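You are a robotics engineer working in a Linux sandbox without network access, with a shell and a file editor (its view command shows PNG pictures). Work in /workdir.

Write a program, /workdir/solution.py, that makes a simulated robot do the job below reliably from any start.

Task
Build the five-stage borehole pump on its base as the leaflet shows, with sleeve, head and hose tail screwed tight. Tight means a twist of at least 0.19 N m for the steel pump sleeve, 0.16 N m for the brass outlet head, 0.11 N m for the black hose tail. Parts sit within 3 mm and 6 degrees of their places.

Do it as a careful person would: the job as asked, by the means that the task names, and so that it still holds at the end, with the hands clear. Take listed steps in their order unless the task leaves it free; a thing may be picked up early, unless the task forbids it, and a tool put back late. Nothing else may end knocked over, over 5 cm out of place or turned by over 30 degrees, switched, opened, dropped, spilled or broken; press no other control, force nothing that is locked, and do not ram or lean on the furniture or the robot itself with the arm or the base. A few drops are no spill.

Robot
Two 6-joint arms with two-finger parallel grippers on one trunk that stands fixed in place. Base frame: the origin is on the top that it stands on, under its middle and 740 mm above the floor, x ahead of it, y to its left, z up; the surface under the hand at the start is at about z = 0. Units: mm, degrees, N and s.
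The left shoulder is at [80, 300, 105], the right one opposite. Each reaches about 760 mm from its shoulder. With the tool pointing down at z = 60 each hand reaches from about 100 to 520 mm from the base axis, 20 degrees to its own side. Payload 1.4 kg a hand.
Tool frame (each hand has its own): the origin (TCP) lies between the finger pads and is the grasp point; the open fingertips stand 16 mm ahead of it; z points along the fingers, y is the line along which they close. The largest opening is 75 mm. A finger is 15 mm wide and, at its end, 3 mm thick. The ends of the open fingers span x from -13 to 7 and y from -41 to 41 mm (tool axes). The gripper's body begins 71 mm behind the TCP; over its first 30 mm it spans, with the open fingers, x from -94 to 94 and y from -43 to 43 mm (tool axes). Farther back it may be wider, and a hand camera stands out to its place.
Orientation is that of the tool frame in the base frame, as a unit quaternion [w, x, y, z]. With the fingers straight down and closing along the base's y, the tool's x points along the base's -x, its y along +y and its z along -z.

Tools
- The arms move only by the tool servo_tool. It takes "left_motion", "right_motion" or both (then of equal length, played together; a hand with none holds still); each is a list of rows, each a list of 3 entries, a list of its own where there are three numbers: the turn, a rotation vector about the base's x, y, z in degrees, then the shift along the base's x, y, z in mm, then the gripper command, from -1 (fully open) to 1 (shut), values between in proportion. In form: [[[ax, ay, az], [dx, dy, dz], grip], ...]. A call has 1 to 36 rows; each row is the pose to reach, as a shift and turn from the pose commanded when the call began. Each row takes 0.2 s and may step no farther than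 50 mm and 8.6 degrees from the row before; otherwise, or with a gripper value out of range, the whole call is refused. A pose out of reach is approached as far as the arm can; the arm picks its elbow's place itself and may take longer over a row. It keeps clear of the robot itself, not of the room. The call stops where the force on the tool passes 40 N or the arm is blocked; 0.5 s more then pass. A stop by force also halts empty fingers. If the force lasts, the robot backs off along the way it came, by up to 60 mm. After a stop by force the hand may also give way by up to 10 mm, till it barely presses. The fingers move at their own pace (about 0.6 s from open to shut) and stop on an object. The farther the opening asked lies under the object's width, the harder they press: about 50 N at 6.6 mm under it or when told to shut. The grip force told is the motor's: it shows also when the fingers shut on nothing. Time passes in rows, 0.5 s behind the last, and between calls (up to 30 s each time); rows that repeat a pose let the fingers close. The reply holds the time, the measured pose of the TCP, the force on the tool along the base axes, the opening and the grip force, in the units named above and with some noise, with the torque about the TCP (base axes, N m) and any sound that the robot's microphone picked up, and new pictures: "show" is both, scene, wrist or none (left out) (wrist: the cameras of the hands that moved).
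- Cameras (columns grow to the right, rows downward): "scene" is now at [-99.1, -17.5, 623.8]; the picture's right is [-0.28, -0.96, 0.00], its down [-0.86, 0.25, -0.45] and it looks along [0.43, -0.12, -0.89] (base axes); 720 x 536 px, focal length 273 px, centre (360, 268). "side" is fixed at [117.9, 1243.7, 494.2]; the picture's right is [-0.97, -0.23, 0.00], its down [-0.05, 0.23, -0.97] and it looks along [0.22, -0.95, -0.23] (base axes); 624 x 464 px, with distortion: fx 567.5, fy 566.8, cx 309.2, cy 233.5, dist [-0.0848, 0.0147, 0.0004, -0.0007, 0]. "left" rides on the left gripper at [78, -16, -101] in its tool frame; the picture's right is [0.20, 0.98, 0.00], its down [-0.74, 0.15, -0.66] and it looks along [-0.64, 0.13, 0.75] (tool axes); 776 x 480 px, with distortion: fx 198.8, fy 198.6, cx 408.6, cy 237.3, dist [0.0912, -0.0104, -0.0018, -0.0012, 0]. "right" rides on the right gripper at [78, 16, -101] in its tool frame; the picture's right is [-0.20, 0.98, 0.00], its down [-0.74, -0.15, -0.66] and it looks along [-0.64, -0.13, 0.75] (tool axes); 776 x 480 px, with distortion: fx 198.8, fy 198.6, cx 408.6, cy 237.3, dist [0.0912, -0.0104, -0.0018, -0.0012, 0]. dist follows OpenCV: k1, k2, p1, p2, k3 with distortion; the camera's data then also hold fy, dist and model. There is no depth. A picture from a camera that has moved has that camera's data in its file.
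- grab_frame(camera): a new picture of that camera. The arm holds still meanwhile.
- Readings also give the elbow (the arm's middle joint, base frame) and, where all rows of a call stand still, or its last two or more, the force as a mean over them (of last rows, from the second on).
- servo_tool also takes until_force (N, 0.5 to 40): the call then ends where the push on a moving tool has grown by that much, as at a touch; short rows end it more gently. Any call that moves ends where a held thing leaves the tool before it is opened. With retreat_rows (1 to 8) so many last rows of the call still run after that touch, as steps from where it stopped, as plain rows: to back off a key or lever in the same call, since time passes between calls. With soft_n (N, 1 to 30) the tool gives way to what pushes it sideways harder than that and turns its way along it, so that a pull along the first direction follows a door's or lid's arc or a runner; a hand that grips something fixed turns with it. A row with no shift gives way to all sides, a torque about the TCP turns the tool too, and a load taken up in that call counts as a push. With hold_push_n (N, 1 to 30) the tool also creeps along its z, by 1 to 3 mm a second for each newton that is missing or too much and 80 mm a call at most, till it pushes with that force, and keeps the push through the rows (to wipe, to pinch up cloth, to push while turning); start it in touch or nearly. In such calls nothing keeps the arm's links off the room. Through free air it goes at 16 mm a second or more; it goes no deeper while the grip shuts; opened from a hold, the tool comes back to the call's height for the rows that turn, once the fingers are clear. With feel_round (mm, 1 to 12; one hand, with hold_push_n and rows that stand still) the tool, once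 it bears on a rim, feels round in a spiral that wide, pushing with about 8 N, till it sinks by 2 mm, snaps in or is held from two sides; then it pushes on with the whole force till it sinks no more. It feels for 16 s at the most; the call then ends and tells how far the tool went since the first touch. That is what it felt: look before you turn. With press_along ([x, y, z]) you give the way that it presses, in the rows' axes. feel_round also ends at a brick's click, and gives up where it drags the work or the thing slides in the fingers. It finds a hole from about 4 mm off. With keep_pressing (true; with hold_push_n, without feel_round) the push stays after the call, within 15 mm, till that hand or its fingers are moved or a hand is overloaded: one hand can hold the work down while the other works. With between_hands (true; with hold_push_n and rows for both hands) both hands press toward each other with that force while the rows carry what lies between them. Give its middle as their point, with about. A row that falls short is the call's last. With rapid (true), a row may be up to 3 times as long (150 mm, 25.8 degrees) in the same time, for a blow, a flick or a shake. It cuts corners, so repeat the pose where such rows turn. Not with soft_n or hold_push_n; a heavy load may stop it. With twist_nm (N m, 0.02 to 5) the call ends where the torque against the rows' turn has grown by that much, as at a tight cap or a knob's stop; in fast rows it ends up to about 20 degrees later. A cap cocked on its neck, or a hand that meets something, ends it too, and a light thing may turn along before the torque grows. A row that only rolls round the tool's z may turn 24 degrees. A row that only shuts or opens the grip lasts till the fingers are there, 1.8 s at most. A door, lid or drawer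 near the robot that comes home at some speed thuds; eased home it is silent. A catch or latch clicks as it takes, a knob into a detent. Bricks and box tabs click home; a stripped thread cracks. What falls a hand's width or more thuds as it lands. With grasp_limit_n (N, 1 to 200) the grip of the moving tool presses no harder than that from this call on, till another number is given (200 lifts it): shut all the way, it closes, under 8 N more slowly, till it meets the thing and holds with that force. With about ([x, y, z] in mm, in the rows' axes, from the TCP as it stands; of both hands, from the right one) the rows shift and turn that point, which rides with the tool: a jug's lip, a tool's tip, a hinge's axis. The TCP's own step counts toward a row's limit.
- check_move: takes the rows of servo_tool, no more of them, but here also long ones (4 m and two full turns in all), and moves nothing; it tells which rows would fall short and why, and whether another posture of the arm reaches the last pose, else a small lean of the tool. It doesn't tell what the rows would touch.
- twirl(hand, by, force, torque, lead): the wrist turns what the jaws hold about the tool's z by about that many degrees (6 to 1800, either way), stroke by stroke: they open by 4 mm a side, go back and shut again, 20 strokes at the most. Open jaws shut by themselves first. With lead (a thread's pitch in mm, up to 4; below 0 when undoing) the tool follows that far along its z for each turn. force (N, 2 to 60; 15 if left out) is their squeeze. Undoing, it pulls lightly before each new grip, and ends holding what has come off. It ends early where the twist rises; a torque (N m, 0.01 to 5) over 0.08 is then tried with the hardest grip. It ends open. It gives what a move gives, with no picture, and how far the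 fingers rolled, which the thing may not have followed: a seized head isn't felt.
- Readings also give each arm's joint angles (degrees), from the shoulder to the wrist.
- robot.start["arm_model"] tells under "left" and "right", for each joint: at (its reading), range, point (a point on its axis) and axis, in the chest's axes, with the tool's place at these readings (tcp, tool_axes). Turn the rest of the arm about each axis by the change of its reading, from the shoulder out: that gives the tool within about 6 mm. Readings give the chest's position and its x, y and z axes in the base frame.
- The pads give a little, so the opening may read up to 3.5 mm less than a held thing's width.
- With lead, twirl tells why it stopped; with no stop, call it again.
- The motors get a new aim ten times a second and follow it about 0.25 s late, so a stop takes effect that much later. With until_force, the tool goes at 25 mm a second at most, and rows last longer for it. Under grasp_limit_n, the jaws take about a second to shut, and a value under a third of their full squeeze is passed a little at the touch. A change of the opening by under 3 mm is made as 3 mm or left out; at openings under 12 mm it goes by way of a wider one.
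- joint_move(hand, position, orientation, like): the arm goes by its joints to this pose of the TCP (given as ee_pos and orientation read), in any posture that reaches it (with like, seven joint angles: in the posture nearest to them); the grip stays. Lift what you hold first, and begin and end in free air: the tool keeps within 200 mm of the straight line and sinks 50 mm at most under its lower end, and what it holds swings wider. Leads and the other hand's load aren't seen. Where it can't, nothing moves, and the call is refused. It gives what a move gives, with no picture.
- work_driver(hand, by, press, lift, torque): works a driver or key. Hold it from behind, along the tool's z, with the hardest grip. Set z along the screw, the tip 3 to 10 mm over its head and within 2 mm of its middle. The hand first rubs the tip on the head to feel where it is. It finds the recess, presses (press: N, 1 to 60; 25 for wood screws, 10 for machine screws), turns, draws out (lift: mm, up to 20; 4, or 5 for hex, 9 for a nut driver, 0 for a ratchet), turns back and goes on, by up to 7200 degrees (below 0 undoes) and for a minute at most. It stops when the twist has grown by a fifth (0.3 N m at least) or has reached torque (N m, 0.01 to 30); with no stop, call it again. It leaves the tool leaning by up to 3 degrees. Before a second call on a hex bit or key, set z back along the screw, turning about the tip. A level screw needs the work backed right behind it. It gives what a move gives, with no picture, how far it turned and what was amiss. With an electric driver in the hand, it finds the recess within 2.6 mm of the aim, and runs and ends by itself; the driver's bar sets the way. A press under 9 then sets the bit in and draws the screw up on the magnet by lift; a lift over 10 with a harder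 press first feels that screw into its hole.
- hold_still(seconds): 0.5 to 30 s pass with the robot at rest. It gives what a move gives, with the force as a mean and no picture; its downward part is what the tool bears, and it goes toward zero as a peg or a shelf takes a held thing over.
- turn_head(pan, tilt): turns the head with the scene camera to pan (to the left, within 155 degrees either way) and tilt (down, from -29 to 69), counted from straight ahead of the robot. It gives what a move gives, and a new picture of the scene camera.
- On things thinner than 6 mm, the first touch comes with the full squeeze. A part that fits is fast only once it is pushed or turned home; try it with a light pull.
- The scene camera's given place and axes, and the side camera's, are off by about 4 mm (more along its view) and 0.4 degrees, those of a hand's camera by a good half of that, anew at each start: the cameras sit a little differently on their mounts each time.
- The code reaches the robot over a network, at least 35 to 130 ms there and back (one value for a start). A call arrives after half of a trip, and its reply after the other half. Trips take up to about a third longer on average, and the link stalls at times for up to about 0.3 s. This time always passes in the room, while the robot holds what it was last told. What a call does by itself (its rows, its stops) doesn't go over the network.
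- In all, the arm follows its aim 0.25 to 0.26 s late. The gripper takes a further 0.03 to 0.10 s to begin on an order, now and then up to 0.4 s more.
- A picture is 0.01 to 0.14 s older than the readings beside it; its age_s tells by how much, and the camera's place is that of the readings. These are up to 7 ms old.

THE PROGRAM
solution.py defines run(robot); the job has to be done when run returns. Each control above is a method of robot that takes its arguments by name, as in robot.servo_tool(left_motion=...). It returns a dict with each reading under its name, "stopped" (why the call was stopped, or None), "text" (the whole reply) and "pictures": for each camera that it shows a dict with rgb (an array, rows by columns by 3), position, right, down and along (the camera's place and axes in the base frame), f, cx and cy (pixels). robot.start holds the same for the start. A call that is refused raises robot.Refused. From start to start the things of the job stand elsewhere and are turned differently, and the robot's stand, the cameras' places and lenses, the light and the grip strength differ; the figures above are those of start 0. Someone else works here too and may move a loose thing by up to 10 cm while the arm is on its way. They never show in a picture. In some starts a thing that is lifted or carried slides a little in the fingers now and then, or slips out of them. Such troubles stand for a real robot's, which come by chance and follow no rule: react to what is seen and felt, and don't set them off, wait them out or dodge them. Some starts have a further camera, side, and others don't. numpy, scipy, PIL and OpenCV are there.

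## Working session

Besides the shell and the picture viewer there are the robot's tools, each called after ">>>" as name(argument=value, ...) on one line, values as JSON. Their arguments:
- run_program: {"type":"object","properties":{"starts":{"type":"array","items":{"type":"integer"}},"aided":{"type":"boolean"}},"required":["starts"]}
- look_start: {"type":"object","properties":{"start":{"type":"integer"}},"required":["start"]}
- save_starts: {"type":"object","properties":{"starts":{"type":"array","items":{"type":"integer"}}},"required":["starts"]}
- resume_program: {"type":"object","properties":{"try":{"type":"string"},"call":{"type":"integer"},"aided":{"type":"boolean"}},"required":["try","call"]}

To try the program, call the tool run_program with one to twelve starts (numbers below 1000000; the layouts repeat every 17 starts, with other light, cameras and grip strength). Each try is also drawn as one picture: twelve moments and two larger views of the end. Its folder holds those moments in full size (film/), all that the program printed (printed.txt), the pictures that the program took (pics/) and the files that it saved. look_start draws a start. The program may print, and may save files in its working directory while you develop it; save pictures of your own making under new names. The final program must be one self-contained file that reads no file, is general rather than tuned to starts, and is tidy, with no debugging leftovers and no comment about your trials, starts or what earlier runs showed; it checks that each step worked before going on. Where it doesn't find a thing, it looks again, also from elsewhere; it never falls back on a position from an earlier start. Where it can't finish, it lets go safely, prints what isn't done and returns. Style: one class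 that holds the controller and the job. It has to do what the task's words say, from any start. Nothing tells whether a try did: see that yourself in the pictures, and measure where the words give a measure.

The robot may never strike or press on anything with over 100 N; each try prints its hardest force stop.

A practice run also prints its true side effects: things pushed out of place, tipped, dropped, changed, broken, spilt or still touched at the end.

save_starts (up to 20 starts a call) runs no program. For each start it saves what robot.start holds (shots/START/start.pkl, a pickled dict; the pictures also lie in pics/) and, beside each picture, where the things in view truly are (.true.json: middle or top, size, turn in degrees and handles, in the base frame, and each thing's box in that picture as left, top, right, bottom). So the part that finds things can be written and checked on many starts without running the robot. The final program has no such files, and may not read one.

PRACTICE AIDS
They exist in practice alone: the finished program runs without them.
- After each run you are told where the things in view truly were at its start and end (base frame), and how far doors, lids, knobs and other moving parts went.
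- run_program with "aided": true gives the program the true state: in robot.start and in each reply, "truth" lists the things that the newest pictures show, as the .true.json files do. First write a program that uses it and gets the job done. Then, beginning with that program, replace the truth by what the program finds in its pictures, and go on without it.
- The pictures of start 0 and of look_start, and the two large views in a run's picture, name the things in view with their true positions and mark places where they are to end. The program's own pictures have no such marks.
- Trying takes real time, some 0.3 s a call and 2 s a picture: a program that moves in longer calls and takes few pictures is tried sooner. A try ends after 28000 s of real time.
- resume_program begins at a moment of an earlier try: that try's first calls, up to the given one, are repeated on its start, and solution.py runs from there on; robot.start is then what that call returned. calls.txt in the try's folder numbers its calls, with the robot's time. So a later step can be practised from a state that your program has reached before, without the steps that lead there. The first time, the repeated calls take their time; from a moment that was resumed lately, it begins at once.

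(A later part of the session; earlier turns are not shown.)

```bash
cd /workdir; wc -l dev/src/*.py; cat dev/mk.sh
```

```text
  248 dev/src/a_geometry.py
  313 dev/src/b_vision.py
  155 dev/src/c_arm.py
  673 dev/src/d_job.py
  527 dev/src/e_job.py
 1916 total
#!/bin/sh
# mk.sh [final | dev | EXPERIMENT.py]
cd /workdir/dev
cat src/a_*.py src/b_*.py src/c_*.py src/d_*.py src/e_*.py > sol.py
case "$1" in
 final) cp sol.py ../solution.py;;
 dev) cat sol.py trail.py > ../solution.py;;
 "") ;;
 *) cat sol.py trail.py $1 > ../solution.py;;
esac
python3 -m py_compile sol.py ../solution.py
```

```bash
cd /workdir; cat dev/src/e_job.py
```

```text
    # ------------------------------------------------------------ fitting

    def top(self):
        return max(z + height(kind) for kind, z in self.built)

    def at_pump(self, frame, reach=45):
        return bool(norm((frame - self.base)[:2, 3]) < reach)

    def over_base(self, arm, level, swing=0.0):
        """The frame of a part on the pump's axis, turned to suit this arm."""
        return pose(self.base[:3, 3] + UP * level) @ spun(self.facing(arm) + swing)

    def part_at(self, arm):
        return tool_at(arm) @ arm.held.frame

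    def level(self, arm):
        """The height of the held part's foot."""
        return self.part_at(arm)[2, 3]

    def swing(self, arm):
        """How far the hand is turned about the pump's axis from facing it."""
        return bearing(rot(-UP * (self.facing(arm) + 90)) @ tool_at(arm)[:3, 1])

    def tool_for(self, arm, level, swing=0.0, aside=(0, 0)):
        """The tool's frame that puts the held part upright on the pump's axis."""
        return pose((*aside, 0)) @ self.over_base(arm, level, swing) @ inv(arm.held.frame)

    def check_hold(self, arm, view, slack):
        """Corrects the part's place in the hand by the hand's own picture, searching wider if it matches badly."""
        frame, view.frame = view.frame, arm.mount
        pivot = pose(UP * apply(inv(arm.held.frame), PAD)[2])
        model, best = shape([(arm.held.kind, -pivot[2, 3])]), None
        for reach, turns in ((slack, (0, -2 * slack, 2 * slack)), (5, range(-30, 31, 5))):
            found = find(view, model, arm.held.frame @ pivot, [reach, 0.3, reach, 0.2, max(turns) / 2, 0.2],
                         [(0, turn, 0) for turn in turns], 8)
            best = found if best is None or found.score > best.score + 0.06 else best
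            if best.score > 0.45:
                break
        view.frame = frame
        if best.score > 0.3:
            arm.held.frame = squared(best.frame @ inv(pivot))

    def watch_pose(self, watcher, arm, level):
        """Joints at which the other hand's camera sees the seat from the side, or None."""
        poses = [joints_for(arm, self.tool_for(arm, level + rise, swing))
                 for rise, swing in ((20, 0), (0, -34), (0, 34), (-60, 0))]
        worker = [arm_points(arm, joints, FULL_OPENING) for joints in [arm.joints] + poses if joints is not None]
        obstacles = self.posts(), cKDTree(np.vstack(worker))
        side = np.sign(self.facing(watcher) - self.facing(arm))
        aims = (32, 44), (-32, 44), (32, 56), (0, 44)
        for far, angle, (askew, pitch) in product((170, 210, 260, 330), (90, 75, 105, 60), aims):
            sight = self.facing(arm) + side * angle
            axes = rot(UP * (sight - side * askew)) @ leaning(pitch)
            camera = self.base[:3, 3] + UP * (level + 0.2 * far) - far * heading(sight)
            joints = joints_for(watcher, pose(camera - axes @ watcher.mount[:3, 3], axes))
            if joints is not None and self.room(watcher, joints, obstacles) > 28:
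                return joints
        return None

    def mark(self, level):
        """A model of what shows of the pump below this height, with its origin there."""
        shown = [(kind, z - level) for kind, z in self.built if z + height(kind) > level - 110 and kind != "valve"]
        if any(kind == "sleeve" for kind, _ in shown):
            shown = [(kind, z) for kind, z in shown if kind in THREADS]
        return shape(shown)

    def compare(self, view, kind, part, level):
        """Where a part that was found in a view lies against the pump there, and the weight of that; or None."""
        gate = self.base @ pose(UP * level)
        paint_part(view.hidden, view, kind, part.frame, 2)
        view.field = None
        mark = find(view, self.mark(level), gate, [2.5, 2.5, 2.5, 0.4, 0.4, 0.01], tries=8)
        if min(part.score, mark.score) < 0.3:
            return None
        ray = np.r_[unit(gate[:3, 3] - view.frame[:3, 3]), 0, 0, 0]
        spread = inv(part.weight) + inv(mark.weight) + 25 * np.outer(ray, ray)
        return gate @ inv(mark.frame) @ part.frame, inv(spread + np.diag([0.15, 0.15, 0.3, 0.3, 0.3, 9]) ** 2)

    def sight(self, arm, eyes, level):
        """Measures the held part against the pump at this height, and corrects the arm by that."""
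        kind, measures = arm.held.kind, []
        for eye in eyes:
            view = self.look(eye)
            if eye is arm:
                self.check_hold(arm, view, 1.5)
                part = SimpleNamespace(frame=self.part_at(arm), score=1, weight=np.diag([25, 25, 4, 0.2, 0.2, 1]))
            else:
                part = find(view, lone(kind), self.part_at(arm), [2.5, 2.5, 2.5, 1.5, 1.5, 0.01], tries=8)
            measures.append(self.compare(view, kind, part, level))
        step = fused(measures, self.part_at(arm), [3, 3, 3, 1.5, 1.5, 0.01])
        arm.held.frame = squared(inv(tool_at(arm)) @ nudged(self.part_at(arm), np.r_[0, 0, 0, step[3:]]))
        arm.local = arm.local + step[:3]

    def watchers(self, arm, level):
        """Takes the other hand to where it sees the pump at this height. Returns the hands that watch."""
        watcher = self.other(arm)
        post = self.watch_pose(watcher, arm, level)
        return [arm, watcher] if post is not None and self.travel(watcher, post) else [arm]

    def bring(self, arm, rim):
        """Takes the held part to above the pump. Returns the hands that watch the rim."""
        top = self.top()
        self.check_hold(arm, self.look(arm), 2.5)
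        overs = [self.over_base(arm, top + 24) @ pose(axes=rot([0, -lean, 0])) for lean in (0, 5, 10, 15)]
        goals = [joints for over in overs if (joints := joints_for(arm, over @ inv(arm.held.frame))) is not None]
        if not goals or not self.travel(arm, goals[0]):
            raise RuntimeError("the hand can't bring it over the pump")
        eyes = self.watchers(arm, rim)
        self.check_hold(arm, self.look(arm), 2.5)
        self.glide(arm, self.tool_for(arm, top + 12))
        self.sight(arm, eyes if rim > top - 30 else [arm], top)
        return eyes

    def off_axis(self, arm, aside=(0, 0)):
        return norm((self.part_at(arm) - self.base)[:2, 3] - aside)

    def centre(self, arm, eyes, rim, aside=(0, 0)):
        """Holds the part just over a rim and lines it up by sight."""
        for _ in range(3):
            if not any(self.glide(arm, self.tool_for(arm, rim + 5, aside=aside), pace=5) for _ in range(2)):
                raise RuntimeError("the hand can't hold it square")
            self.sight(arm, eyes, rim)
            if self.off_axis(arm, aside) < 1.3:
                break

    def enter(self, arm, eyes, rim, rest):
        """Pecks with the held part at a rim till its foot gets past it, on the way to where it is to rest.

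        The head and the tail have no shaft to guide them and tip in the fingers if they catch the rim, so they are
        pressed less and are looked at again.
        """
        unguided, depth = arm.held.kind in ("head", "tail"), min(5, (rim - rest) / 2.5)
        for attempt in range(12):
            aside = 0.3 * max(attempt - 2, 0) * heading(137 * attempt) - heading(self.facing(arm))
            aside = aside[:2] * (0.5 if unguided else 1)
            self.centre(arm, eyes, rim, aside)
            self.glide(arm, self.tool_for(arm, rim - depth - (5 if unguided else 8), 0, aside), pace=3, touching=True)
            if unguided:
                self.sight(arm, eyes, rim)
            square = not unguided or self.off_axis(arm) < 2 and tilt_of(self.part_at(arm)) < 4
            if self.level(arm) < max(rim - depth, self.lowest(arm, rest)) and square:
                return True
        return False

    def key(self, arm):
        """Turns the impeller to and fro on the shaft's shoulder till it drops onto the hexagon."""
        for swing in (0, 11, 22, 33, 12, -6, -17, -28, -36, -14, 8, 28, 0):
            self.glide(arm, self.tool_for(arm, HEXAGON_TOP - 11, swing), pace=8, touching=True)
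            if self.level(arm) < HEXAGON_TOP - 5:
                return True
        return False

    def lowest(self, arm, seat):
        """How low the hand can take the part, with its palm clear of the shaft and its camera of the bench."""
        if arm.held.kind != "sleeve":
            tool = self.tool_for(arm, 0)
            return max(seat, SHAFT_TOP - tool[2, 3] - min(62 / max(-tool[2, 2], 0.1), 86))
        for level in np.arange(seat, seat + FREE_SLIDE, 5):
            tool = self.tool_for(arm, level)
            camera = apply(tool, hand_blocks(arm, 60)[-2])
            if joints_for(arm, tool) is not None and clearance(camera, self.posts()) > 10:
                return level
        return seat + FREE_SLIDE

    def lower(self, arm, seat, press=5):
        """Guides the part down to its seat, or as far as the hand can, easing it off where it catches."""
        goal, swing, stalls = self.lowest(arm, seat), self.swing(arm), 0
        press *= goal == seat
        while self.level(arm) > goal + 2.5 and stalls < 6:
            before, stride = self.level(arm), 12 if stalls else 28
            aside = -(1 + stalls / 3) * heading(self.facing(arm) + 40 * (stalls % 3 - 1) * (stalls > 0))[:2]
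            if stalls:
                swing += np.clip(15 * self.twist(arm), -4, 4) if arm.held.kind == "impeller" else -8 * np.sign(swing)
                self.glide(arm, self.tool_for(arm, before + 4, swing, aside), pace=5, touching=True)
            self.glide(arm, self.tool_for(arm, max(goal - press, before - stride), swing, aside), pace=6, touching=True)
            stalls = stalls + 1 if self.level(arm) > before - 3 else 0
        return stalls < 6

    def fit_part(self, arm, rest):
        """Puts the held part on the pump and lets go of it. Returns the hands that can see it there."""
        kind, top = arm.held.kind, self.top()
        rim = {"strainer": SHAFT_FOOT, "diffuser": rest + 8.3, "tail": SEATS["head"] + height("head")}.get(kind, top)
        eyes = self.bring(arm, rim)
        if self.fell and self.built[-1][0] in LOOSE_ON_TOP:
            raise RuntimeError("something has fallen")
        self.in_doubt = True
        if rim < top and not self.lower(arm, rim + 12, 0):
            raise RuntimeError("it doesn't go over the shaft")
        if not self.enter(arm, eyes, rim, rest):
            raise RuntimeError("it doesn't find its way in")
        if kind == "impeller" and not self.key(arm):
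            raise RuntimeError("it doesn't take the hexagon")
        if not self.lower(arm, rest) and self.level(arm) > rest + FREE_SLIDE:
            raise RuntimeError("it doesn't slide home")
        self.let_go(arm)
        if kind == "valve":  # the fingertips may have dipped into the head's neck
            self.glide(arm, pose(UP * 12) @ tool_at(arm), pace=6, touching=True)
        self.back_off(arm)
        return eyes

    def let_go(self, arm):
        width, arm.held = arm.held.width, None
        self.set_jaws(arm, width + 25)

    def back_off(self, arm):
        """Draws the open hand away from the pump."""
        tool = tool_at(arm)
        back, across = -unit(tool[:3, 2] * [1, 1, 0]), tool[:3, 1]
        for rise, lean in ((14, 0), (10, 6), (6, 12), (6, 20), (50, 0)):
            first = np.r_[UP * max(4, rise / 4) + back * 20, -across * lean / 4]
            if self.glide(arm, nudged(tool, first), nudged(tool, np.r_[UP * rise + back * 70, -across * lean])):
                break
        arm.local = np.zeros(3)

    def draw_off(self, arm):
        """Lifts the held part straight off the pump. False if it doesn't come."""
        clear, stalls = self.top() + 8, 0
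        while self.level(arm) < clear and stalls < 4:
            before, part = self.level(arm), self.over_base(arm, self.level(arm), 0.6 * self.swing(arm))
            if tilt_of(self.part_at(arm)) > 8:
                part = self.part_at(arm)
            pull = min(25, clear + 8 - before) + 12 * stalls
            self.glide(arm, pose(UP * pull) @ part @ inv(arm.held.frame), pace=6, touching=True)
            stalls += self.level(arm) < before + 3
        return self.level(arm) > self.top() + 2

    def sits(self, part, level):
        return (part is not None and abs(part.frame[2, 3] - level) < 2.8 and tilt_of(part.frame) < 4
                and self.at_pump(part.frame, 3))

    def strays(self, view, kind, rest, least):
        """Matches better than least for a part that hangs on the pump above its seat, or sits cocked."""
        tips = box(*[[-30, -15, 0, 15, 30]] * 2, [0])
        found = [find_part(view, kind, self.base @ pose(UP * level), [5, 5, 6, 15, 15, 0.01], tips)
                 for level in np.arange(rest, max(self.top(), rest) + 10, 15)]
        return [part for part in found
                if part.score > least and part.frame[2, 3] > rest - 3 and likeness(view, kind, part.frame) > 0.5]

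    def measure(self, view, kind, part, rest):
        """Like compare, for a part that was let go. A match that is too low has slid onto the part below."""
        seen = self.compare(view, kind, part, rest + min(height(kind), 30))
        return seen if seen and seen[0][2, 3] > rest - RUNS.get(kind, 0) - 4.5 else None

    def inspect(self, kind, rest, eyes=()):
        """The part as the hands' cameras see it on the pump, or None if it isn't there.

        eyes are the hands that saw it put there. Without them the hands go to look, and only a clear sight counts.
        """
        place, clear, faint, strays, best = self.base @ pose(UP * rest), [], [], [], 0
        model = shape([(kind, 0)], [(name, z - rest) for name, z in self.built[-2:]])
        looks = [(self.base[:3, 3], back, rest + height(kind) + 25, 38) for back in (110, 160, 220)]
        for eye in eyes or [arm for arm in self.arms if any(self.peer(arm, *look) for look in looks)]:
            view = self.look(eye)
            part = find(view, model, place, [3, 3, 4, 2, 2, 0.01], tries=8)
            plain = part.score > 0.52 and likeness(view, kind, part.frame) > 0.25
            if not plain or part.score < 0.68:
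                strays += self.strays(view, kind, rest, max(part.score + 0.05, 0.48))
            (clear if plain else faint).append(self.measure(view, kind, part, rest))
            best = max(best, part.score * bool(plain and clear[-1]))
        stray = max(strays, key=lambda stray: stray.score, default=None)
        if stray and stray.score > best + 0.1 or not any(clear + faint if eyes else clear):
            return stray
        frame = nudged(place, fused(clear if any(clear) else faint, place, [2, 2, 9, 5, 5, 0.01]))
        return SimpleNamespace(kind=kind, frame=frame, score=CLOSE_LOOK)

    # ------------------------------------------------------------ screwing

    def stroke_plan(self, kind, lift=6):
        """The arm, hold and swing that turn the part farthest in one stroke, and can then lift it that much."""
        level = SEATS[kind] + RUNS[kind]
        for swing, arm, pitch in product((50, 42, 34, 26), self.nearest_first(self.base[:3, 3]), (46, 52, 58)):
            grip = hold(THREADS[kind][0], pitch)
            poses = [(level + 6, -swing), (level + 6, swing), (level + lift, 0)]
            if all(joints_for(arm, self.over_base(arm, *where) @ grip, margin=6) is not None for where in poses):
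                return arm, grip, swing
        raise RuntimeError("no hand can turn it")

    def reach_round(self, arm, grip, swing, opening):
        """Brings the open hand round the uppermost part of the pump."""
        level = self.built[-1][1]
        gate, tool = self.base @ pose(UP * level), self.over_base(arm, level, swing) @ grip
        joints = joints_for(arm, pose(UP * 6 - 50 * heading(self.facing(arm) + swing)) @ tool, margin=2)
        arm.grip = jaws(FULL_OPENING)
        if joints is None or not self.travel(arm, joints):
            raise RuntimeError("the hand can't get to it")
        seen = find(self.look(arm), self.mark(level), gate, [3, 3, 3, 0.5, 0.5, 0.01], tries=8)
        if seen.score > 0.3:
            arm.local = arm.local + (gate - seen.frame)[:3, 3]
        arm.grip = jaws(opening)
        self.glide(arm, tool, pace=10)

    def arc(self, arm, grip, level, first, last, **options):
        turns = np.linspace(first, last, int(abs(last - first) / 6) + 2)[1:]
        return self.glide(arm, *[self.over_base(arm, level, turn) @ grip for turn in turns], **options)

    def twist(self, arm):
        """The torque about the pump's axis with which the part resists being screwed on."""
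        return arm.moment[2] + np.cross(tool_at(arm)[:3, 3] - self.base[:3, 3], arm.force)[2] / 1000

    def recentre(self, arm, grip):
        """Corrects the arm by its hold: with the fingers shut on the part, the pump's axis lies midway between them."""
        tool = tool_at(arm)
        across = unit(tool[:3, 1] * [1, 1, 0])
        arm.local = arm.local - 0.7 * across * (across @ (tool @ inv(grip) - self.base)[:3, 3])

    def take_hold(self, arm, grip, level, swing, width, squeeze):
        """Swings the open hand to the start of a stroke and grips the part."""
        self.arc(arm, grip, level, self.swing(arm), swing, pace=35)
        self.settle(arm, self.over_base(arm, level, swing) @ grip)
        self.set_jaws(arm, 0, grasp_limit_n=squeeze)
        if abs(arm.opening - width) > 7:
            raise RuntimeError("the fingers miss it")
        self.recentre(arm, grip)

    def stroke(self, arm, grip, level, swing, goal, step):
        """Turns the gripped part on, in short steps once it resists. Returns how far, and the greatest twist."""
        at, most = swing, 0.0
        while at > -swing and most < goal:
            last, at = at, max(at - step, -swing)
            self.arc(arm, grip, level, last, at, pace=30, touching=True)
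            if self.twist(arm) > 0.14:
                self.play([(arm, [arm.aim] * 5)])
                most = max(most, self.twist(arm))
                step = 6 if most > 0.14 else step
        return swing - at, most

    def screw(self, kind):
        """Turns the part down stroke by stroke, till two holds in a row meet a twist well over that asked for.

        Returns the arm and the turns made, which are None if the part never came tight.
        """
        _, width, squeeze, tight = THREADS[kind]
        goal, opening = 2 * tight + 0.1, min(width + 22, FULL_OPENING)
        self.park()
        arm, grip, swing = self.stroke_plan(kind)
        self.reach_round(arm, grip, swing, opening)
        turns, firm, twist = 0.0, 0, 0.0
        while firm < 2 and turns < THREAD_TURNS + 2:
            level = SEATS[kind] + RUNS[kind] * max(1 - turns / THREAD_TURNS, 0)
            self.take_hold(arm, grip, level, swing, width, HARDEST if 0.14 < twist < goal else squeeze)
            step = 6 if twist > 0.14 else 20 if turns > 1.5 else 34
            turned, twist = self.stroke(arm, grip, level, swing, goal, step)
            turns += turned / 360
            firm = firm + 1 if twist > goal else 0
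            if twist < 0.14:
                self.recentre(arm, grip)
            self.set_jaws(arm, opening)
        self.set_jaws(arm, FULL_OPENING, grasp_limit_n=HARDEST)
        self.back_off(arm)
        return arm, turns if firm >= 2 else None

    def unscrew(self, kind):
        """Turns the part back, at the end under a light pull, till it comes free. Returns the arm that holds it."""
        self.park()
        arm, grip, swing = self.stroke_plan(kind, SHAFT_TOP + 15 - SEATS[kind])
        self.reach_round(arm, grip, -swing, FULL_OPENING)
        for turns in np.arange(0, THREAD_TURNS + 2, swing / 180):
            level = SEATS[kind] + RUNS[kind] * min(turns / THREAD_TURNS, 1)
            late = turns > THREAD_TURNS - 0.6
            self.take_hold(arm, grip, level, -swing, THREADS[kind][1], HARDEST)
            frame = squared(inv(tool_at(arm)) @ self.over_base(arm, level, self.swing(arm)))
            self.arc(arm, grip, level + 18 * late, -swing, swing, pace=20, touching=True)
            if late:
                self.glide(arm, self.over_base(arm, level + 38, 0.6 * swing) @ grip, pace=6, touching=True)
            if (tool_at(arm) @ frame)[2, 3] > level + 16 and arm.opening > THREADS[kind][1] - 5:
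                arm.held = SimpleNamespace(kind=kind, width=arm.opening, frame=frame)
                return arm
            self.set_jaws(arm, FULL_OPENING)
        raise RuntimeError("it doesn't come off")

    # ------------------------------------------------------------ the steps

    def prepare(self):
        """Finds the base and calibrates both arms on it."""
        if self.base is None:
            self.drive([(arm, [PARKED]) for arm in self.arms])
            for arm in self.arms:
                self.find_fingers(arm)
        for pan, tilt in ((0, 54), (15, 60), (-15, 48)):
            if self.base is None:
                self.call("turn_head", pan=pan, tilt=tilt)
                view = self.look()
                self.base, (self.backdrop, self.furniture) = find_base(view), find_furniture(view)
        if self.base is None:
            raise RuntimeError("the pump's base is nowhere to be seen")
        self.survey()
        for arm in self.arms:
            self.learn_arm(arm)
        if not self.prepared():
            raise RuntimeError("a hand's camera doesn't find the base")

    def prepared(self):
        return all(len(arm.sights) > 1 for arm in self.arms)

    def add(self, kind, seat):
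        """Fits the next part and looks at the result. If it doesn't sit right, it is taken off again."""
        rest, part = seat + RUNS.get(kind, 0), None
        if not self.in_doubt:
            part = self.inspect(kind, rest, self.fit_part(self.fetch(kind, seat), rest))
        if not self.sits(part, rest):
            self.park()
            part = self.inspect(kind, rest)
        if part is None:
            self.in_doubt = False
        elif self.sits(part, rest) or not self.take_off(part, seat):
            self.built.append((kind, rest))
            self.misses, self.last_seen, self.failures, self.in_doubt = [], [], [], False

    def take_off(self, part, seat):
        """Moves a part that doesn't sit right to the bench. False if its thread holds it after all.

        Only one end of the sleeve takes the head's thread; in the other the head drops onto the rim or just spins.
        """
        kind = part.kind
        sunk = part.frame[2, 3] < seat + 1.2 and tilt_of(part.frame) < 4
        self.parts.append(part)
        self.park()
        way = self.easiest(self.grasps(part, self.fitters(kind, seat)) or self.grasps(part, self.movers(part)))
        if way is None or not self.pick(way):
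            self.parts = [other for other in self.parts if not self.at_pump(other.frame)]
            if way and way.stuck and kind in THREADS and tilt_of(part.frame) < 4:
                return False
            raise RuntimeError("it sits badly and can't be taken off")
        self.reversed = kind == "head" and bool(sunk or self.spins > 1)
        self.set_down(way.arm, self.fitters(kind, seat))
        self.doubt_top()
        return True

    def tighten(self, kind):
        """Screws the uppermost part home. Unless it took its full turns, its height is checked by sight."""
        arm, turns = self.screw(kind)
        self.built.pop()
        self.in_doubt = True
        self.spins = self.spins + 1 if turns is None else 0
        if turns is None:
            if part := self.inspect(kind, SEATS[kind] + RUNS[kind], [arm]):
                self.take_off(part, SEATS[kind])
            raise RuntimeError("its thread doesn't take")
        if turns < THREAD_TURNS - 0.5 and not self.sits(self.inspect(kind, SEATS[kind], [arm]), SEATS[kind]):
            raise RuntimeError("it binds before it is home")
        self.built.append((kind, SEATS[kind]))
        self.in_doubt = False

    def turn_sleeve_over(self):
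        """Lifts the sleeve off, squared by sight so that it leaves the spider behind, to refit it the other way up."""
        arm = self.unscrew("sleeve")
        self.built.pop()
        self.reversed, self.spins, self.in_doubt = False, 0, True
        eyes = self.watchers(arm, self.top())
        for level in (105, 135, 155):
            self.centre(arm, eyes, level)
        if not self.draw_off(arm):
            raise RuntimeError("the sleeve sticks on the stages")
        self.park(self.other(arm))
        arm.held.frame = squared(arm.held.frame @ end_for_end("sleeve"))
        self.top_end = np.zeros(3)
        self.set_down(arm, self.fitters("sleeve", SEATS["sleeve"]))
        self.doubt_top()

    def doubt_top(self):
        """Has a part that lies loose on top checked again, after a fall or after another was lifted off over it."""
        self.fell = False
        if self.built[-1][0] in LOOSE_ON_TOP:
            self.dropped.add(self.built.pop()[0])
            self.in_doubt = True

    def recover(self):
        """Empties the hands safely and takes them clear."""
        for arm in self.arms:
            if arm.held:
                self.set_jaws(arm, 0)
        for arm in sorted(self.arms, key=lambda arm: arm.held is not None):
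            near = self.base is not None and self.at_pump(tool_at(arm))
            if arm.held and not near:
                self.set_down(arm)
            elif arm.held and self.draw_off(arm):
                self.set_down(arm)
                self.doubt_top()
            else:
                arm.held = None
                self.set_jaws(arm, FULL_OPENING, grasp_limit_n=HARDEST)
                if near:
                    self.back_off(arm)
            self.park(arm)
        self.misses = []

    def unscrewed(self):
        """The uppermost part, if it has yet to be screwed tight."""
        kind, z = self.built[-1]
        return kind if kind in THREADS and z > SEATS[kind] else None

    def advance(self):
        """Does the next thing that the pump needs."""
        if not self.prepared():
            self.prepare()
        elif self.unscrewed():
            self.tighten(self.unscrewed())
        elif self.fell and not self.in_doubt:
            self.doubt_top()
        elif self.reversed and not self.in_doubt:
            self.turn_sleeve_over()
        else:
            self.add(*self.remaining()[0])

    def build(self):
        trouble, tries, best = None, 0, 0
        while (self.remaining() or self.unscrewed()) and tries < 30:
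            tries, best = 0 if len(self.built) > best else tries + 1, max(best, len(self.built))
            try:
                if trouble:
                    self.recover()
                trouble = None
                self.advance()
            except RuntimeError as error:
                trouble, tries = error, tries + 2
        for _ in range(3):
            with suppress(RuntimeError):
                self.recover()
                break
        undone = [f"screw the {self.unscrewed()} tight"] * bool(self.unscrewed())
        undone += [f"fit the {kind}" for kind, _ in self.remaining()]
        reason = trouble or "it doesn't sit right"
        print(f"Not done: {', '.join(undone)} ({reason})." if undone else "The pump is built.")


def run(robot):
    PumpBuilder(robot).build()
```

```bash
cd /workdir; sed -n 1,340p dev/src/d_job.py
```

```text
# ---------------------------------------------------------------- the job

STAGE = 19.0
HEXAGON_TOP = 162.5
# The leaflet's steps: each part, and the height of its foot in the finished pump.
STEPS = ([("strainer", 31.0)]
         + [(kind, SHAFT_FOOT + STAGE * k) for k in range(5) for kind in ("impeller", "diffuser")]
         + [("spider", SHAFT_FOOT + 5 * STAGE), ("sleeve", 60.5), ("head", 180.0), ("valve", 206.5), ("tail", 207.0)])
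SEATS = dict(STEPS)

# How each part is held for fitting: the pads' height on it, its width there, and the tool's pitches, best first.
GRIPS = {
    "strainer": (26, 60, (44, 38, 50, 30)),
    "impeller": (18, 16.5, (40, 34, 48, 28)),
    "diffuser": (14, 54, (42, 36, 48, 30)),
    "spider": (11, 54, (40, 34, 48, 28)),
    "sleeve": (62, 60, (60, 70, 80, 90, 100, 110)),
    "head": (22, 60, (44, 38, 52, 32)),
    "valve": (23, 12, (40, 34, 48)),
    "tail": (33, 23, (44, 36, 52)),
}
# The height at which a part that has fallen over is taken by its full width.
WAISTS = {"strainer": 15, "impeller": 4, "diffuser": 7, "spider": 9, "head": 14, "valve": 4, "tail": 7}
# The pads' heights and pitches at which a sleeve that is hemmed in can be taken by one end.
SLEEVE_ENDS = ((105, 45), (105, 60), (105, 75), (22, 105), (22, 120), (22, 135))
# How each threaded part is turned: the pads' height, its width there, the squeeze (N), the twist asked for (N m).
THREADS = {"sleeve": (108, 60, 32, 0.19), "head": (21.5, 60, 32, 0.16), "tail": (13, 41, 40, 0.11)}
RUNS = {"sleeve": 5.0, "head": 4.0, "tail": 4.0}  # how far each sinks as it is screwed home
THREAD_TURNS = 3.0
LOOSE_ON_TOP = ("spider", "valve")  # nothing holds them till the next part covers them
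WORKPLACE = 460.0  # how far to either side of the pump the bench belongs to this job
FREE_SLIDE = 55.0  # how far a part that the hand can take no lower may slide down its guide
HARDEST = 200  # lifts the limit on the squeeze
CLOSE_LOOK = 3.0  # the score of a part that a hand's camera has seen from near by
# Joint moves that lift the hand, as a way round what stands on the bench.
DETOURS = np.array([(0, 0, 0, 0, 0, 0), (0, -7, 0, 0, 0, 0), (0, -15, 0, 0, 0, 0), (0, -25, 20, 0, 0, 0),
                    (0, -28, 0, 0, 0, 0), (0, -45, 25, 0, 0, 0)], float)
SWINGS = (0, 30, -30, 60, -60, 80, -80, 120, -120, 95, -95, 108, -108)  # of the hand, from pointing outward
TRUNK = (0, 0, 55, 700)  # the robot's own, as a post: x, y, radius, top
BENCH = np.mgrid[100:600:10, -520:530:10, 0:1].transpose(1, 2, 3, 0)[:, :, 0].astype(float)


def hold(pads, pitch):
    """The tool's frame in the frame of the part that it holds."""
    return pose(UP * pads - leaning(pitch) @ PAD, leaning(pitch))


def end_for_end(kind):
    return pose(UP * height(kind), rot([180, 0, 0]))


def squared(frame):
    """A held part's frame in the tool's, with its axis put midway between the pads and parallel to them."""
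    axis = unit(frame[:3, 2] * [1, 0, 1])
    return pose(frame[:3, 3] * [1, 0, 1], np.c_[np.cross([0, 1, 0], axis), [0, 1, 0], axis])


def jaws(opening):
    return float(np.clip(1 - 2 * opening / FULL_OPENING, -1, 1))


def fallen(part):
    return part.kind != "sleeve" and tilt_of(part.frame) > 55


def spot_of(part):
    """The place on the bench under the part's middle."""
    return middle(part.kind, part.frame) * [1, 1, 0]


def apart(part, other):
    return norm(spot_of(part) - spot_of(other))


def footprint(part):
    """Upright posts that enclose a loose part."""
    kind = part.kind
    count = 1 + int(np.ceil((height(kind) * norm(part.frame[:2, 2]) - 1) / 26))
    spots = apply(part.frame, UP * np.linspace(0, height(kind), count)[:, None])
    return [(*spot[:2], radius(kind) + 2, rims(kind, part.frame)[..., 2].max()) for spot in spots]


def off_bench(points, hand):
    """Whether the hand's points, as placed, keep the fingertips and the bulk of the hand off the bench."""
    return points[:, 2].min() > 1 and points[hand[:, 2] < -30, 2].min() > 7


def fused(measures, frame, slack):
    """The shift and turn from a frame that best agree with some measures of it, each a frame and its weight."""
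    weight, pull = np.diag(1 / np.array(slack) ** 2), np.zeros(6)
    for seen, trust in filter(None, measures):
        weight, pull = weight + trust, pull + trust @ offset(seen, frame)
    return np.linalg.solve(weight, pull)


class PumpBuilder:
    def __init__(self, robot):
        self.robot = robot
        self.arms = [make_arm(name, robot.start) for name in ("left", "right")]
        self.base = None
        self.built = list(BARE_BASE)  # what is known to sit on the pump, each with the height of its foot
        self.in_doubt = False  # the next part may be on the pump already
        self.fell = False  # something was heard to fall, perhaps off the pump
        self.reversed = False  # the sleeve has proved to be on upside down
        self.spins = 0  # how often in a row a part has been turned without coming tight
        self.top_end = None  # which way the sleeve's top points on the bench, once that is known
        self.parts = []  # the loose parts on the bench
        self.backdrop, self.furniture = None, []  # the fixed things round the bench, in the scene picture and as posts
        self.bare = np.zeros(BENCH.shape[:2])  # how far round each spot the bench shows bare
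        self.dropped = set()  # kinds of part that may lie any way up
        self.misses = []  # where a part was expected and not seen
        self.last_seen = []  # where the part that is wanted now was, before it went missing
        self.failures = []  # joints from which a grasp failed

    # ------------------------------------------------------------ moving

    def call(self, tool, **arguments):
        try:
            reply = getattr(self.robot, tool)(**arguments)
        except self.robot.Refused as reason:
            raise RuntimeError(f"the robot refused: {reason}") from reason
        self.fell |= "thud" in str(reply.get("heard"))
        return reply

    def play(self, commands, **options):
        """Sends each arm its list of joint commands as tool rows. False if the robot stopped early."""
        count = max(len(rows) for _, rows in commands)
        tracks = [np.array([arm.aim] + rows + rows[-1:] * (count - len(rows))) for arm, rows in commands]
        pieces = np.ones(count, int)
        for (arm, _), track in zip(commands, tracks):
            tools = [chain(arm, joints)[0] for joints in track]
            steps = np.array([offset(last, first) for first, last in zip(tools, tools[1:])])
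            need = np.maximum(norm(steps[:, :3], axis=1) / 45, norm(steps[:, 3:], axis=1) / 7.8)
            pieces = np.maximum(pieces, np.ceil(need).astype(int))
        tracks = [np.vstack([np.linspace(*ends, n + 1)[1:] for *ends, n in zip(track, track[1:], pieces)])
                  for track in tracks]
        return all(self.send([(arm, track[first:first + 36]) for (arm, _), track in zip(commands, tracks)], options)
                   for first in range(0, pieces.sum(), 36))

    def send(self, commands, options):
        """Makes one call of the servo, and checks that what the hands held is still there."""
        motions = {}
        for arm, rows in commands:
            steps = [offset(chain(arm, joints)[0], chain(arm, arm.aim)[0]) for joints in rows]
            motions[arm.name + "_motion"] = [[step[3:].tolist(), step[:3].tolist(), arm.grip] for step in steps]
        reply = self.call("servo_tool", **motions, **options)
        for arm in self.arms:
            read_arm(arm, reply)
        for arm, rows in commands:
            arm.aim = command_for(arm, arm.joints, 0) if reply["stopped"] else rows[-1]
        for arm in self.arms:
            if arm.held and arm.opening < arm.held.width - 4.5:
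                self.dropped.add(arm.held.kind)
                self.last_seen = [tool_at(arm)[:3, 3] * [1, 1, 0]]
                self.in_doubt |= self.at_pump(tool_at(arm), 80)
                arm.held = None
                raise RuntimeError("a part slipped out of the fingers")
        return not reply["stopped"]

    def drive(self, paths, pace=32.0, touching=False):
        """Moves arms through joint waypoints at pace mm a row, leading each joint by its friction.

        In free air, what an arm falls short by is learnt as its sag. False if an arm didn't get there.
        """
        commands, senses = [], []
        for arm, path in paths:
            rows, last, reached, sense = [], arm.joints, arm.joints, np.zeros(6)
            for goal in path:
                moves = abs(goal - reached) > 0.15
                sense = np.where(moves, np.sign(goal - reached), sense)
                reached = np.where(moves, goal, reached)
                step = offset(chain(arm, goal)[0], chain(arm, last)[0])
                count = int(max(norm(step[:3]), 5 * norm(step[3:]), 4 * abs(goal - last).max()) / pace) + 1
                shares = list(np.arange(1, count + 1) / count)
                if goal is path[-1] and pace > 12:
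                    shares.insert(-1, 1 - 0.3 / count)
                rows += [command_for(arm, last + (goal - last) * share, sense) for share in shares]
                last = goal
            commands.append((arm, rows + rows[-1:]))
            senses.append(sense)
        done = self.play(commands)
        for (arm, path), sense in zip(paths, senses) if done and not touching else ():
            miss = path[-1] - arm.joints
            if abs(miss).max() > 4:
                arm.aim, done = command_for(arm, arm.joints, 0), False
            else:
                arm.aim = arm.aim - (0.7 * miss - 0.5 * np.clip(miss, -0.35, 0.35)) * (sense != 0)
        return done

    def glide(self, arm, *targets, pace=16.0, touching=False):
        """Takes the tool along straight lines through the targets. False if it can't."""
        path, last, joints = [], tool_at(arm), arm.joints
        for target in targets:
            step = offset(target, last)
            count = int(max(norm(step[:3]) / 25, norm(step[3:]) / 8)) + 1
            for k in range(1, count + 1):
                joints = joints_for(arm, nudged(last, step * k / count), joints, margin=1.5)
                if joints is None:
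                    return False
                path.append(joints)
            last = target
        return self.drive([(arm, path)], pace, touching)

    def set_jaws(self, arm, opening, **options):
        """Eases the joints where they stand and moves the fingers."""
        arm.grip = jaws(opening)
        self.play([(arm, [command_for(arm, arm.joints, 0)] * (5 if options else 3))], **options)

    def posts(self, without=None):
        """Everything that stands on the bench, as upright posts."""
        posts = [TRUNK] + self.furniture
        for x, y, _ in (arm.points[0] + arm.shift for arm in self.arms):
            posts += [(x, y, 62, 165), (x, y - 70, 47, 70), (x, y + 70, 47, 70)]
        if self.base is not None:
            spot = self.base[:2, 3]
            posts += [(x, y, 19, 12) for x, y, _ in apply(self.base, box(*[[-44, -15, 15, 44]] * 2, [0]))]
            posts += [(*spot, 41, 32), (*spot, 33, SHAFT_FOOT)]
            posts += [(*spot, radius(kind) + 1, z + height(kind)) for kind, z in self.built[1:]]
        return np.array(posts + [post for part in self.parts if part is not without for post in footprint(part)])

    def other(self, arm):
        return self.arms[arm is self.arms[0]]

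    def obstacles(self, arm, without=None):
        other = self.other(arm)
        return self.posts(without), cKDTree(arm_points(other, other.joints, FULL_OPENING))

    def room(self, arm, joints, obstacles, opening=None):
        """The least gap round the arm at these joints."""
        points = arm_points(arm, joints, arm.opening if opening is None else opening)
        posts, other = obstacles
        between = other.query(points, distance_upper_bound=90)[0].min()
        return min(clearance(points, posts), points[:, 2].min() + 15, between - 25)

    def route(self, arm, goal):
        """The shortest of a few ways to the goal that keeps clear of everything, or else the one that does so best."""
        obstacles, start = self.obstacles(arm), arm.joints
        ends = [(end, self.room(arm, end, obstacles) - 1) for end in (start, goal)]
        ways = [[start, start + out, goal + back, goal] for out in DETOURS for back in DETOURS]
        ways = [np.clip(way, arm.limits[:, 0] + 1, arm.limits[:, 1] - 1) for way in ways]
        least, path = np.inf, []
        for way in sorted(ways, key=lambda way: norm(np.diff(way, axis=0), axis=1).sum()):
            legs = [(first, last) for first, last in zip(way, way[1:]) if abs(last - first).max() > 0]
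            steps = [np.linspace(first, last, int(abs(last - first).max() / 3) + 2)[1:] for first, last in legs]
            lack = 0
            for joints in (joints for leg in steps for joints in leg):
                enough = min(22, *(room + abs(joints - end).max() for end, room in ends))
                lack += max(enough - self.room(arm, joints, obstacles), 0) ** 4
                if lack >= least:
                    break
            if lack < least:
                least, path = lack, [last for _, last in legs]
            if least == 0:
                break
        return path or [goal]

    def travel(self, arm, goal):
        """Moves to the goal, going on once more if the arm falls short. False if it doesn't get there."""
        return any(self.drive([(arm, self.route(arm, goal))]) for _ in range(2))

    def park(self, *arms):
        for arm in arms or sorted(self.arms, key=lambda arm: abs(arm.joints - PARKED).max()):
            if abs(arm.joints - PARKED).max() > 4:
                self.travel(arm, PARKED)

    # ------------------------------------------------------------ looking

    def look(self, arm=None):
        """A new picture of a hand's camera or the scene's, with the robot masked out."""
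        name = arm.name if arm else "scene"
        picture = self.call("grab_frame", camera=name)["pictures"][name]
        view = make_view(picture, tool_at(arm) @ arm.mount if arm else None)
        for other in self.arms:
            blocks = [apply(tool_at(other), filled(block)) for block in hand_blocks(other, other.opening)]
            for block in blocks[:-2] if other is arm else blocks + link_blocks(other):
                paint(view.hidden, view, block, 2)
        return view

    def find_fingers(self, arm):
        """Corrects the camera's mount by where it sees the fingers."""
        view = self.look(arm)
        view.frame, view.hidden = arm.mount, 0 * view.hidden
        sides = [strokes(FINGER_EDGE * [1, side, 1] + [0, side * arm.opening / 2, 0], 1.2) for side in (-1, 1)]
        found = find(view, SimpleNamespace(fixed=np.vstack(sides)), np.eye(4), [2.5, 2.5, 2.5, 0.05, 0.05, 0.05])
        if found.score > 0.5:
            arm.mount = inv(found.frame) @ arm.mount

    def facing(self, arm):
        return bearing(self.base[:3, 3] - arm.points[0])

    def nearest_first(self, spot):
        return sorted(self.arms, key=lambda arm: norm(arm.points[0] - spot))

    def peer(self, arm, spot, back, level, pitch, swing=0, enough=25):
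        """Takes the hand to where its camera sees the spot, if it can stand there with enough room."""
        toward, obstacles = bearing(spot - arm.points[0]) + swing, self.obstacles(arm)
        for more in (0, 8, 16):
            axes = rot(UP * toward) @ leaning(pitch + more)
            joints = joints_for(arm, pose(spot - back * heading(toward) + UP * level, axes))
            if joints is not None and self.room(arm, joints, obstacles) > enough:
                return self.travel(arm, joints)
        return False

    def learn_arm(self, arm):
        """Looks at the base from several poses, to find how far the arm's joints are off their readings."""
        looks = [(150, 170, 30, 0), (80, 130, 42, -35), (80, 130, 42, 35), (200, 75, 30, 0), (70, 110, 55, 0),
                 (75, 195, 32, 0), (170, 200, 30, 25), (170, 200, 30, -25), (110, 200, 35, 0)]
        anchor, model = self.base @ pose(UP * 50), shape([(kind, z - 50) for kind, z in BARE_BASE])
        for look in looks:
            if len(arm.sights) >= 6 or not self.peer(arm, self.base[:3, 3], *look, enough=20 if arm.sights else 45):
                continue
            view = self.look(arm)
            for part in self.parts:
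                paint_part(view.hidden, view, part.kind, part.frame)
            if len(arm.sights) < 2:
                found = find(view, model, anchor, [18, 18, 18, 5, 5, 5], box(*[[-5, 0, 5]] * 3), 12)
            else:
                found = find(view, model, anchor, [6, 6, 6, 2, 2, 2], tries=8)
            if found.score > 0.44:
                spread = inv(found.weight) + np.diag([1, 1, 1, 0.3, 0.3, 0.3]) ** 2
                root = np.linalg.cholesky(inv(spread)).T
                arm.sights.append((arm.joints, inv(view.frame) @ found.frame, anchor, root))
                calibrate(arm)
        self.park(arm)

    def remaining(self):
        return STEPS[len(self.built) - len(BARE_BASE):]

    def loose(self, kind):
        return [part for part in self.parts if part.kind == kind]

    def forget(self, part):
        self.parts = [other for other in self.parts if other is not part]

    def belief(self, part):
        """A find's score, lessened far from the pump and where such a part was looked for in vain."""
        spot = spot_of(part)
        misses = sum(kind == part.kind and norm(place - spot) < 20 for kind, place in self.misses)
        return part.score - 0.36 * misses - max(abs(spot[1] - self.base[1, 3]) - WORKPLACE, 0) / 200
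```

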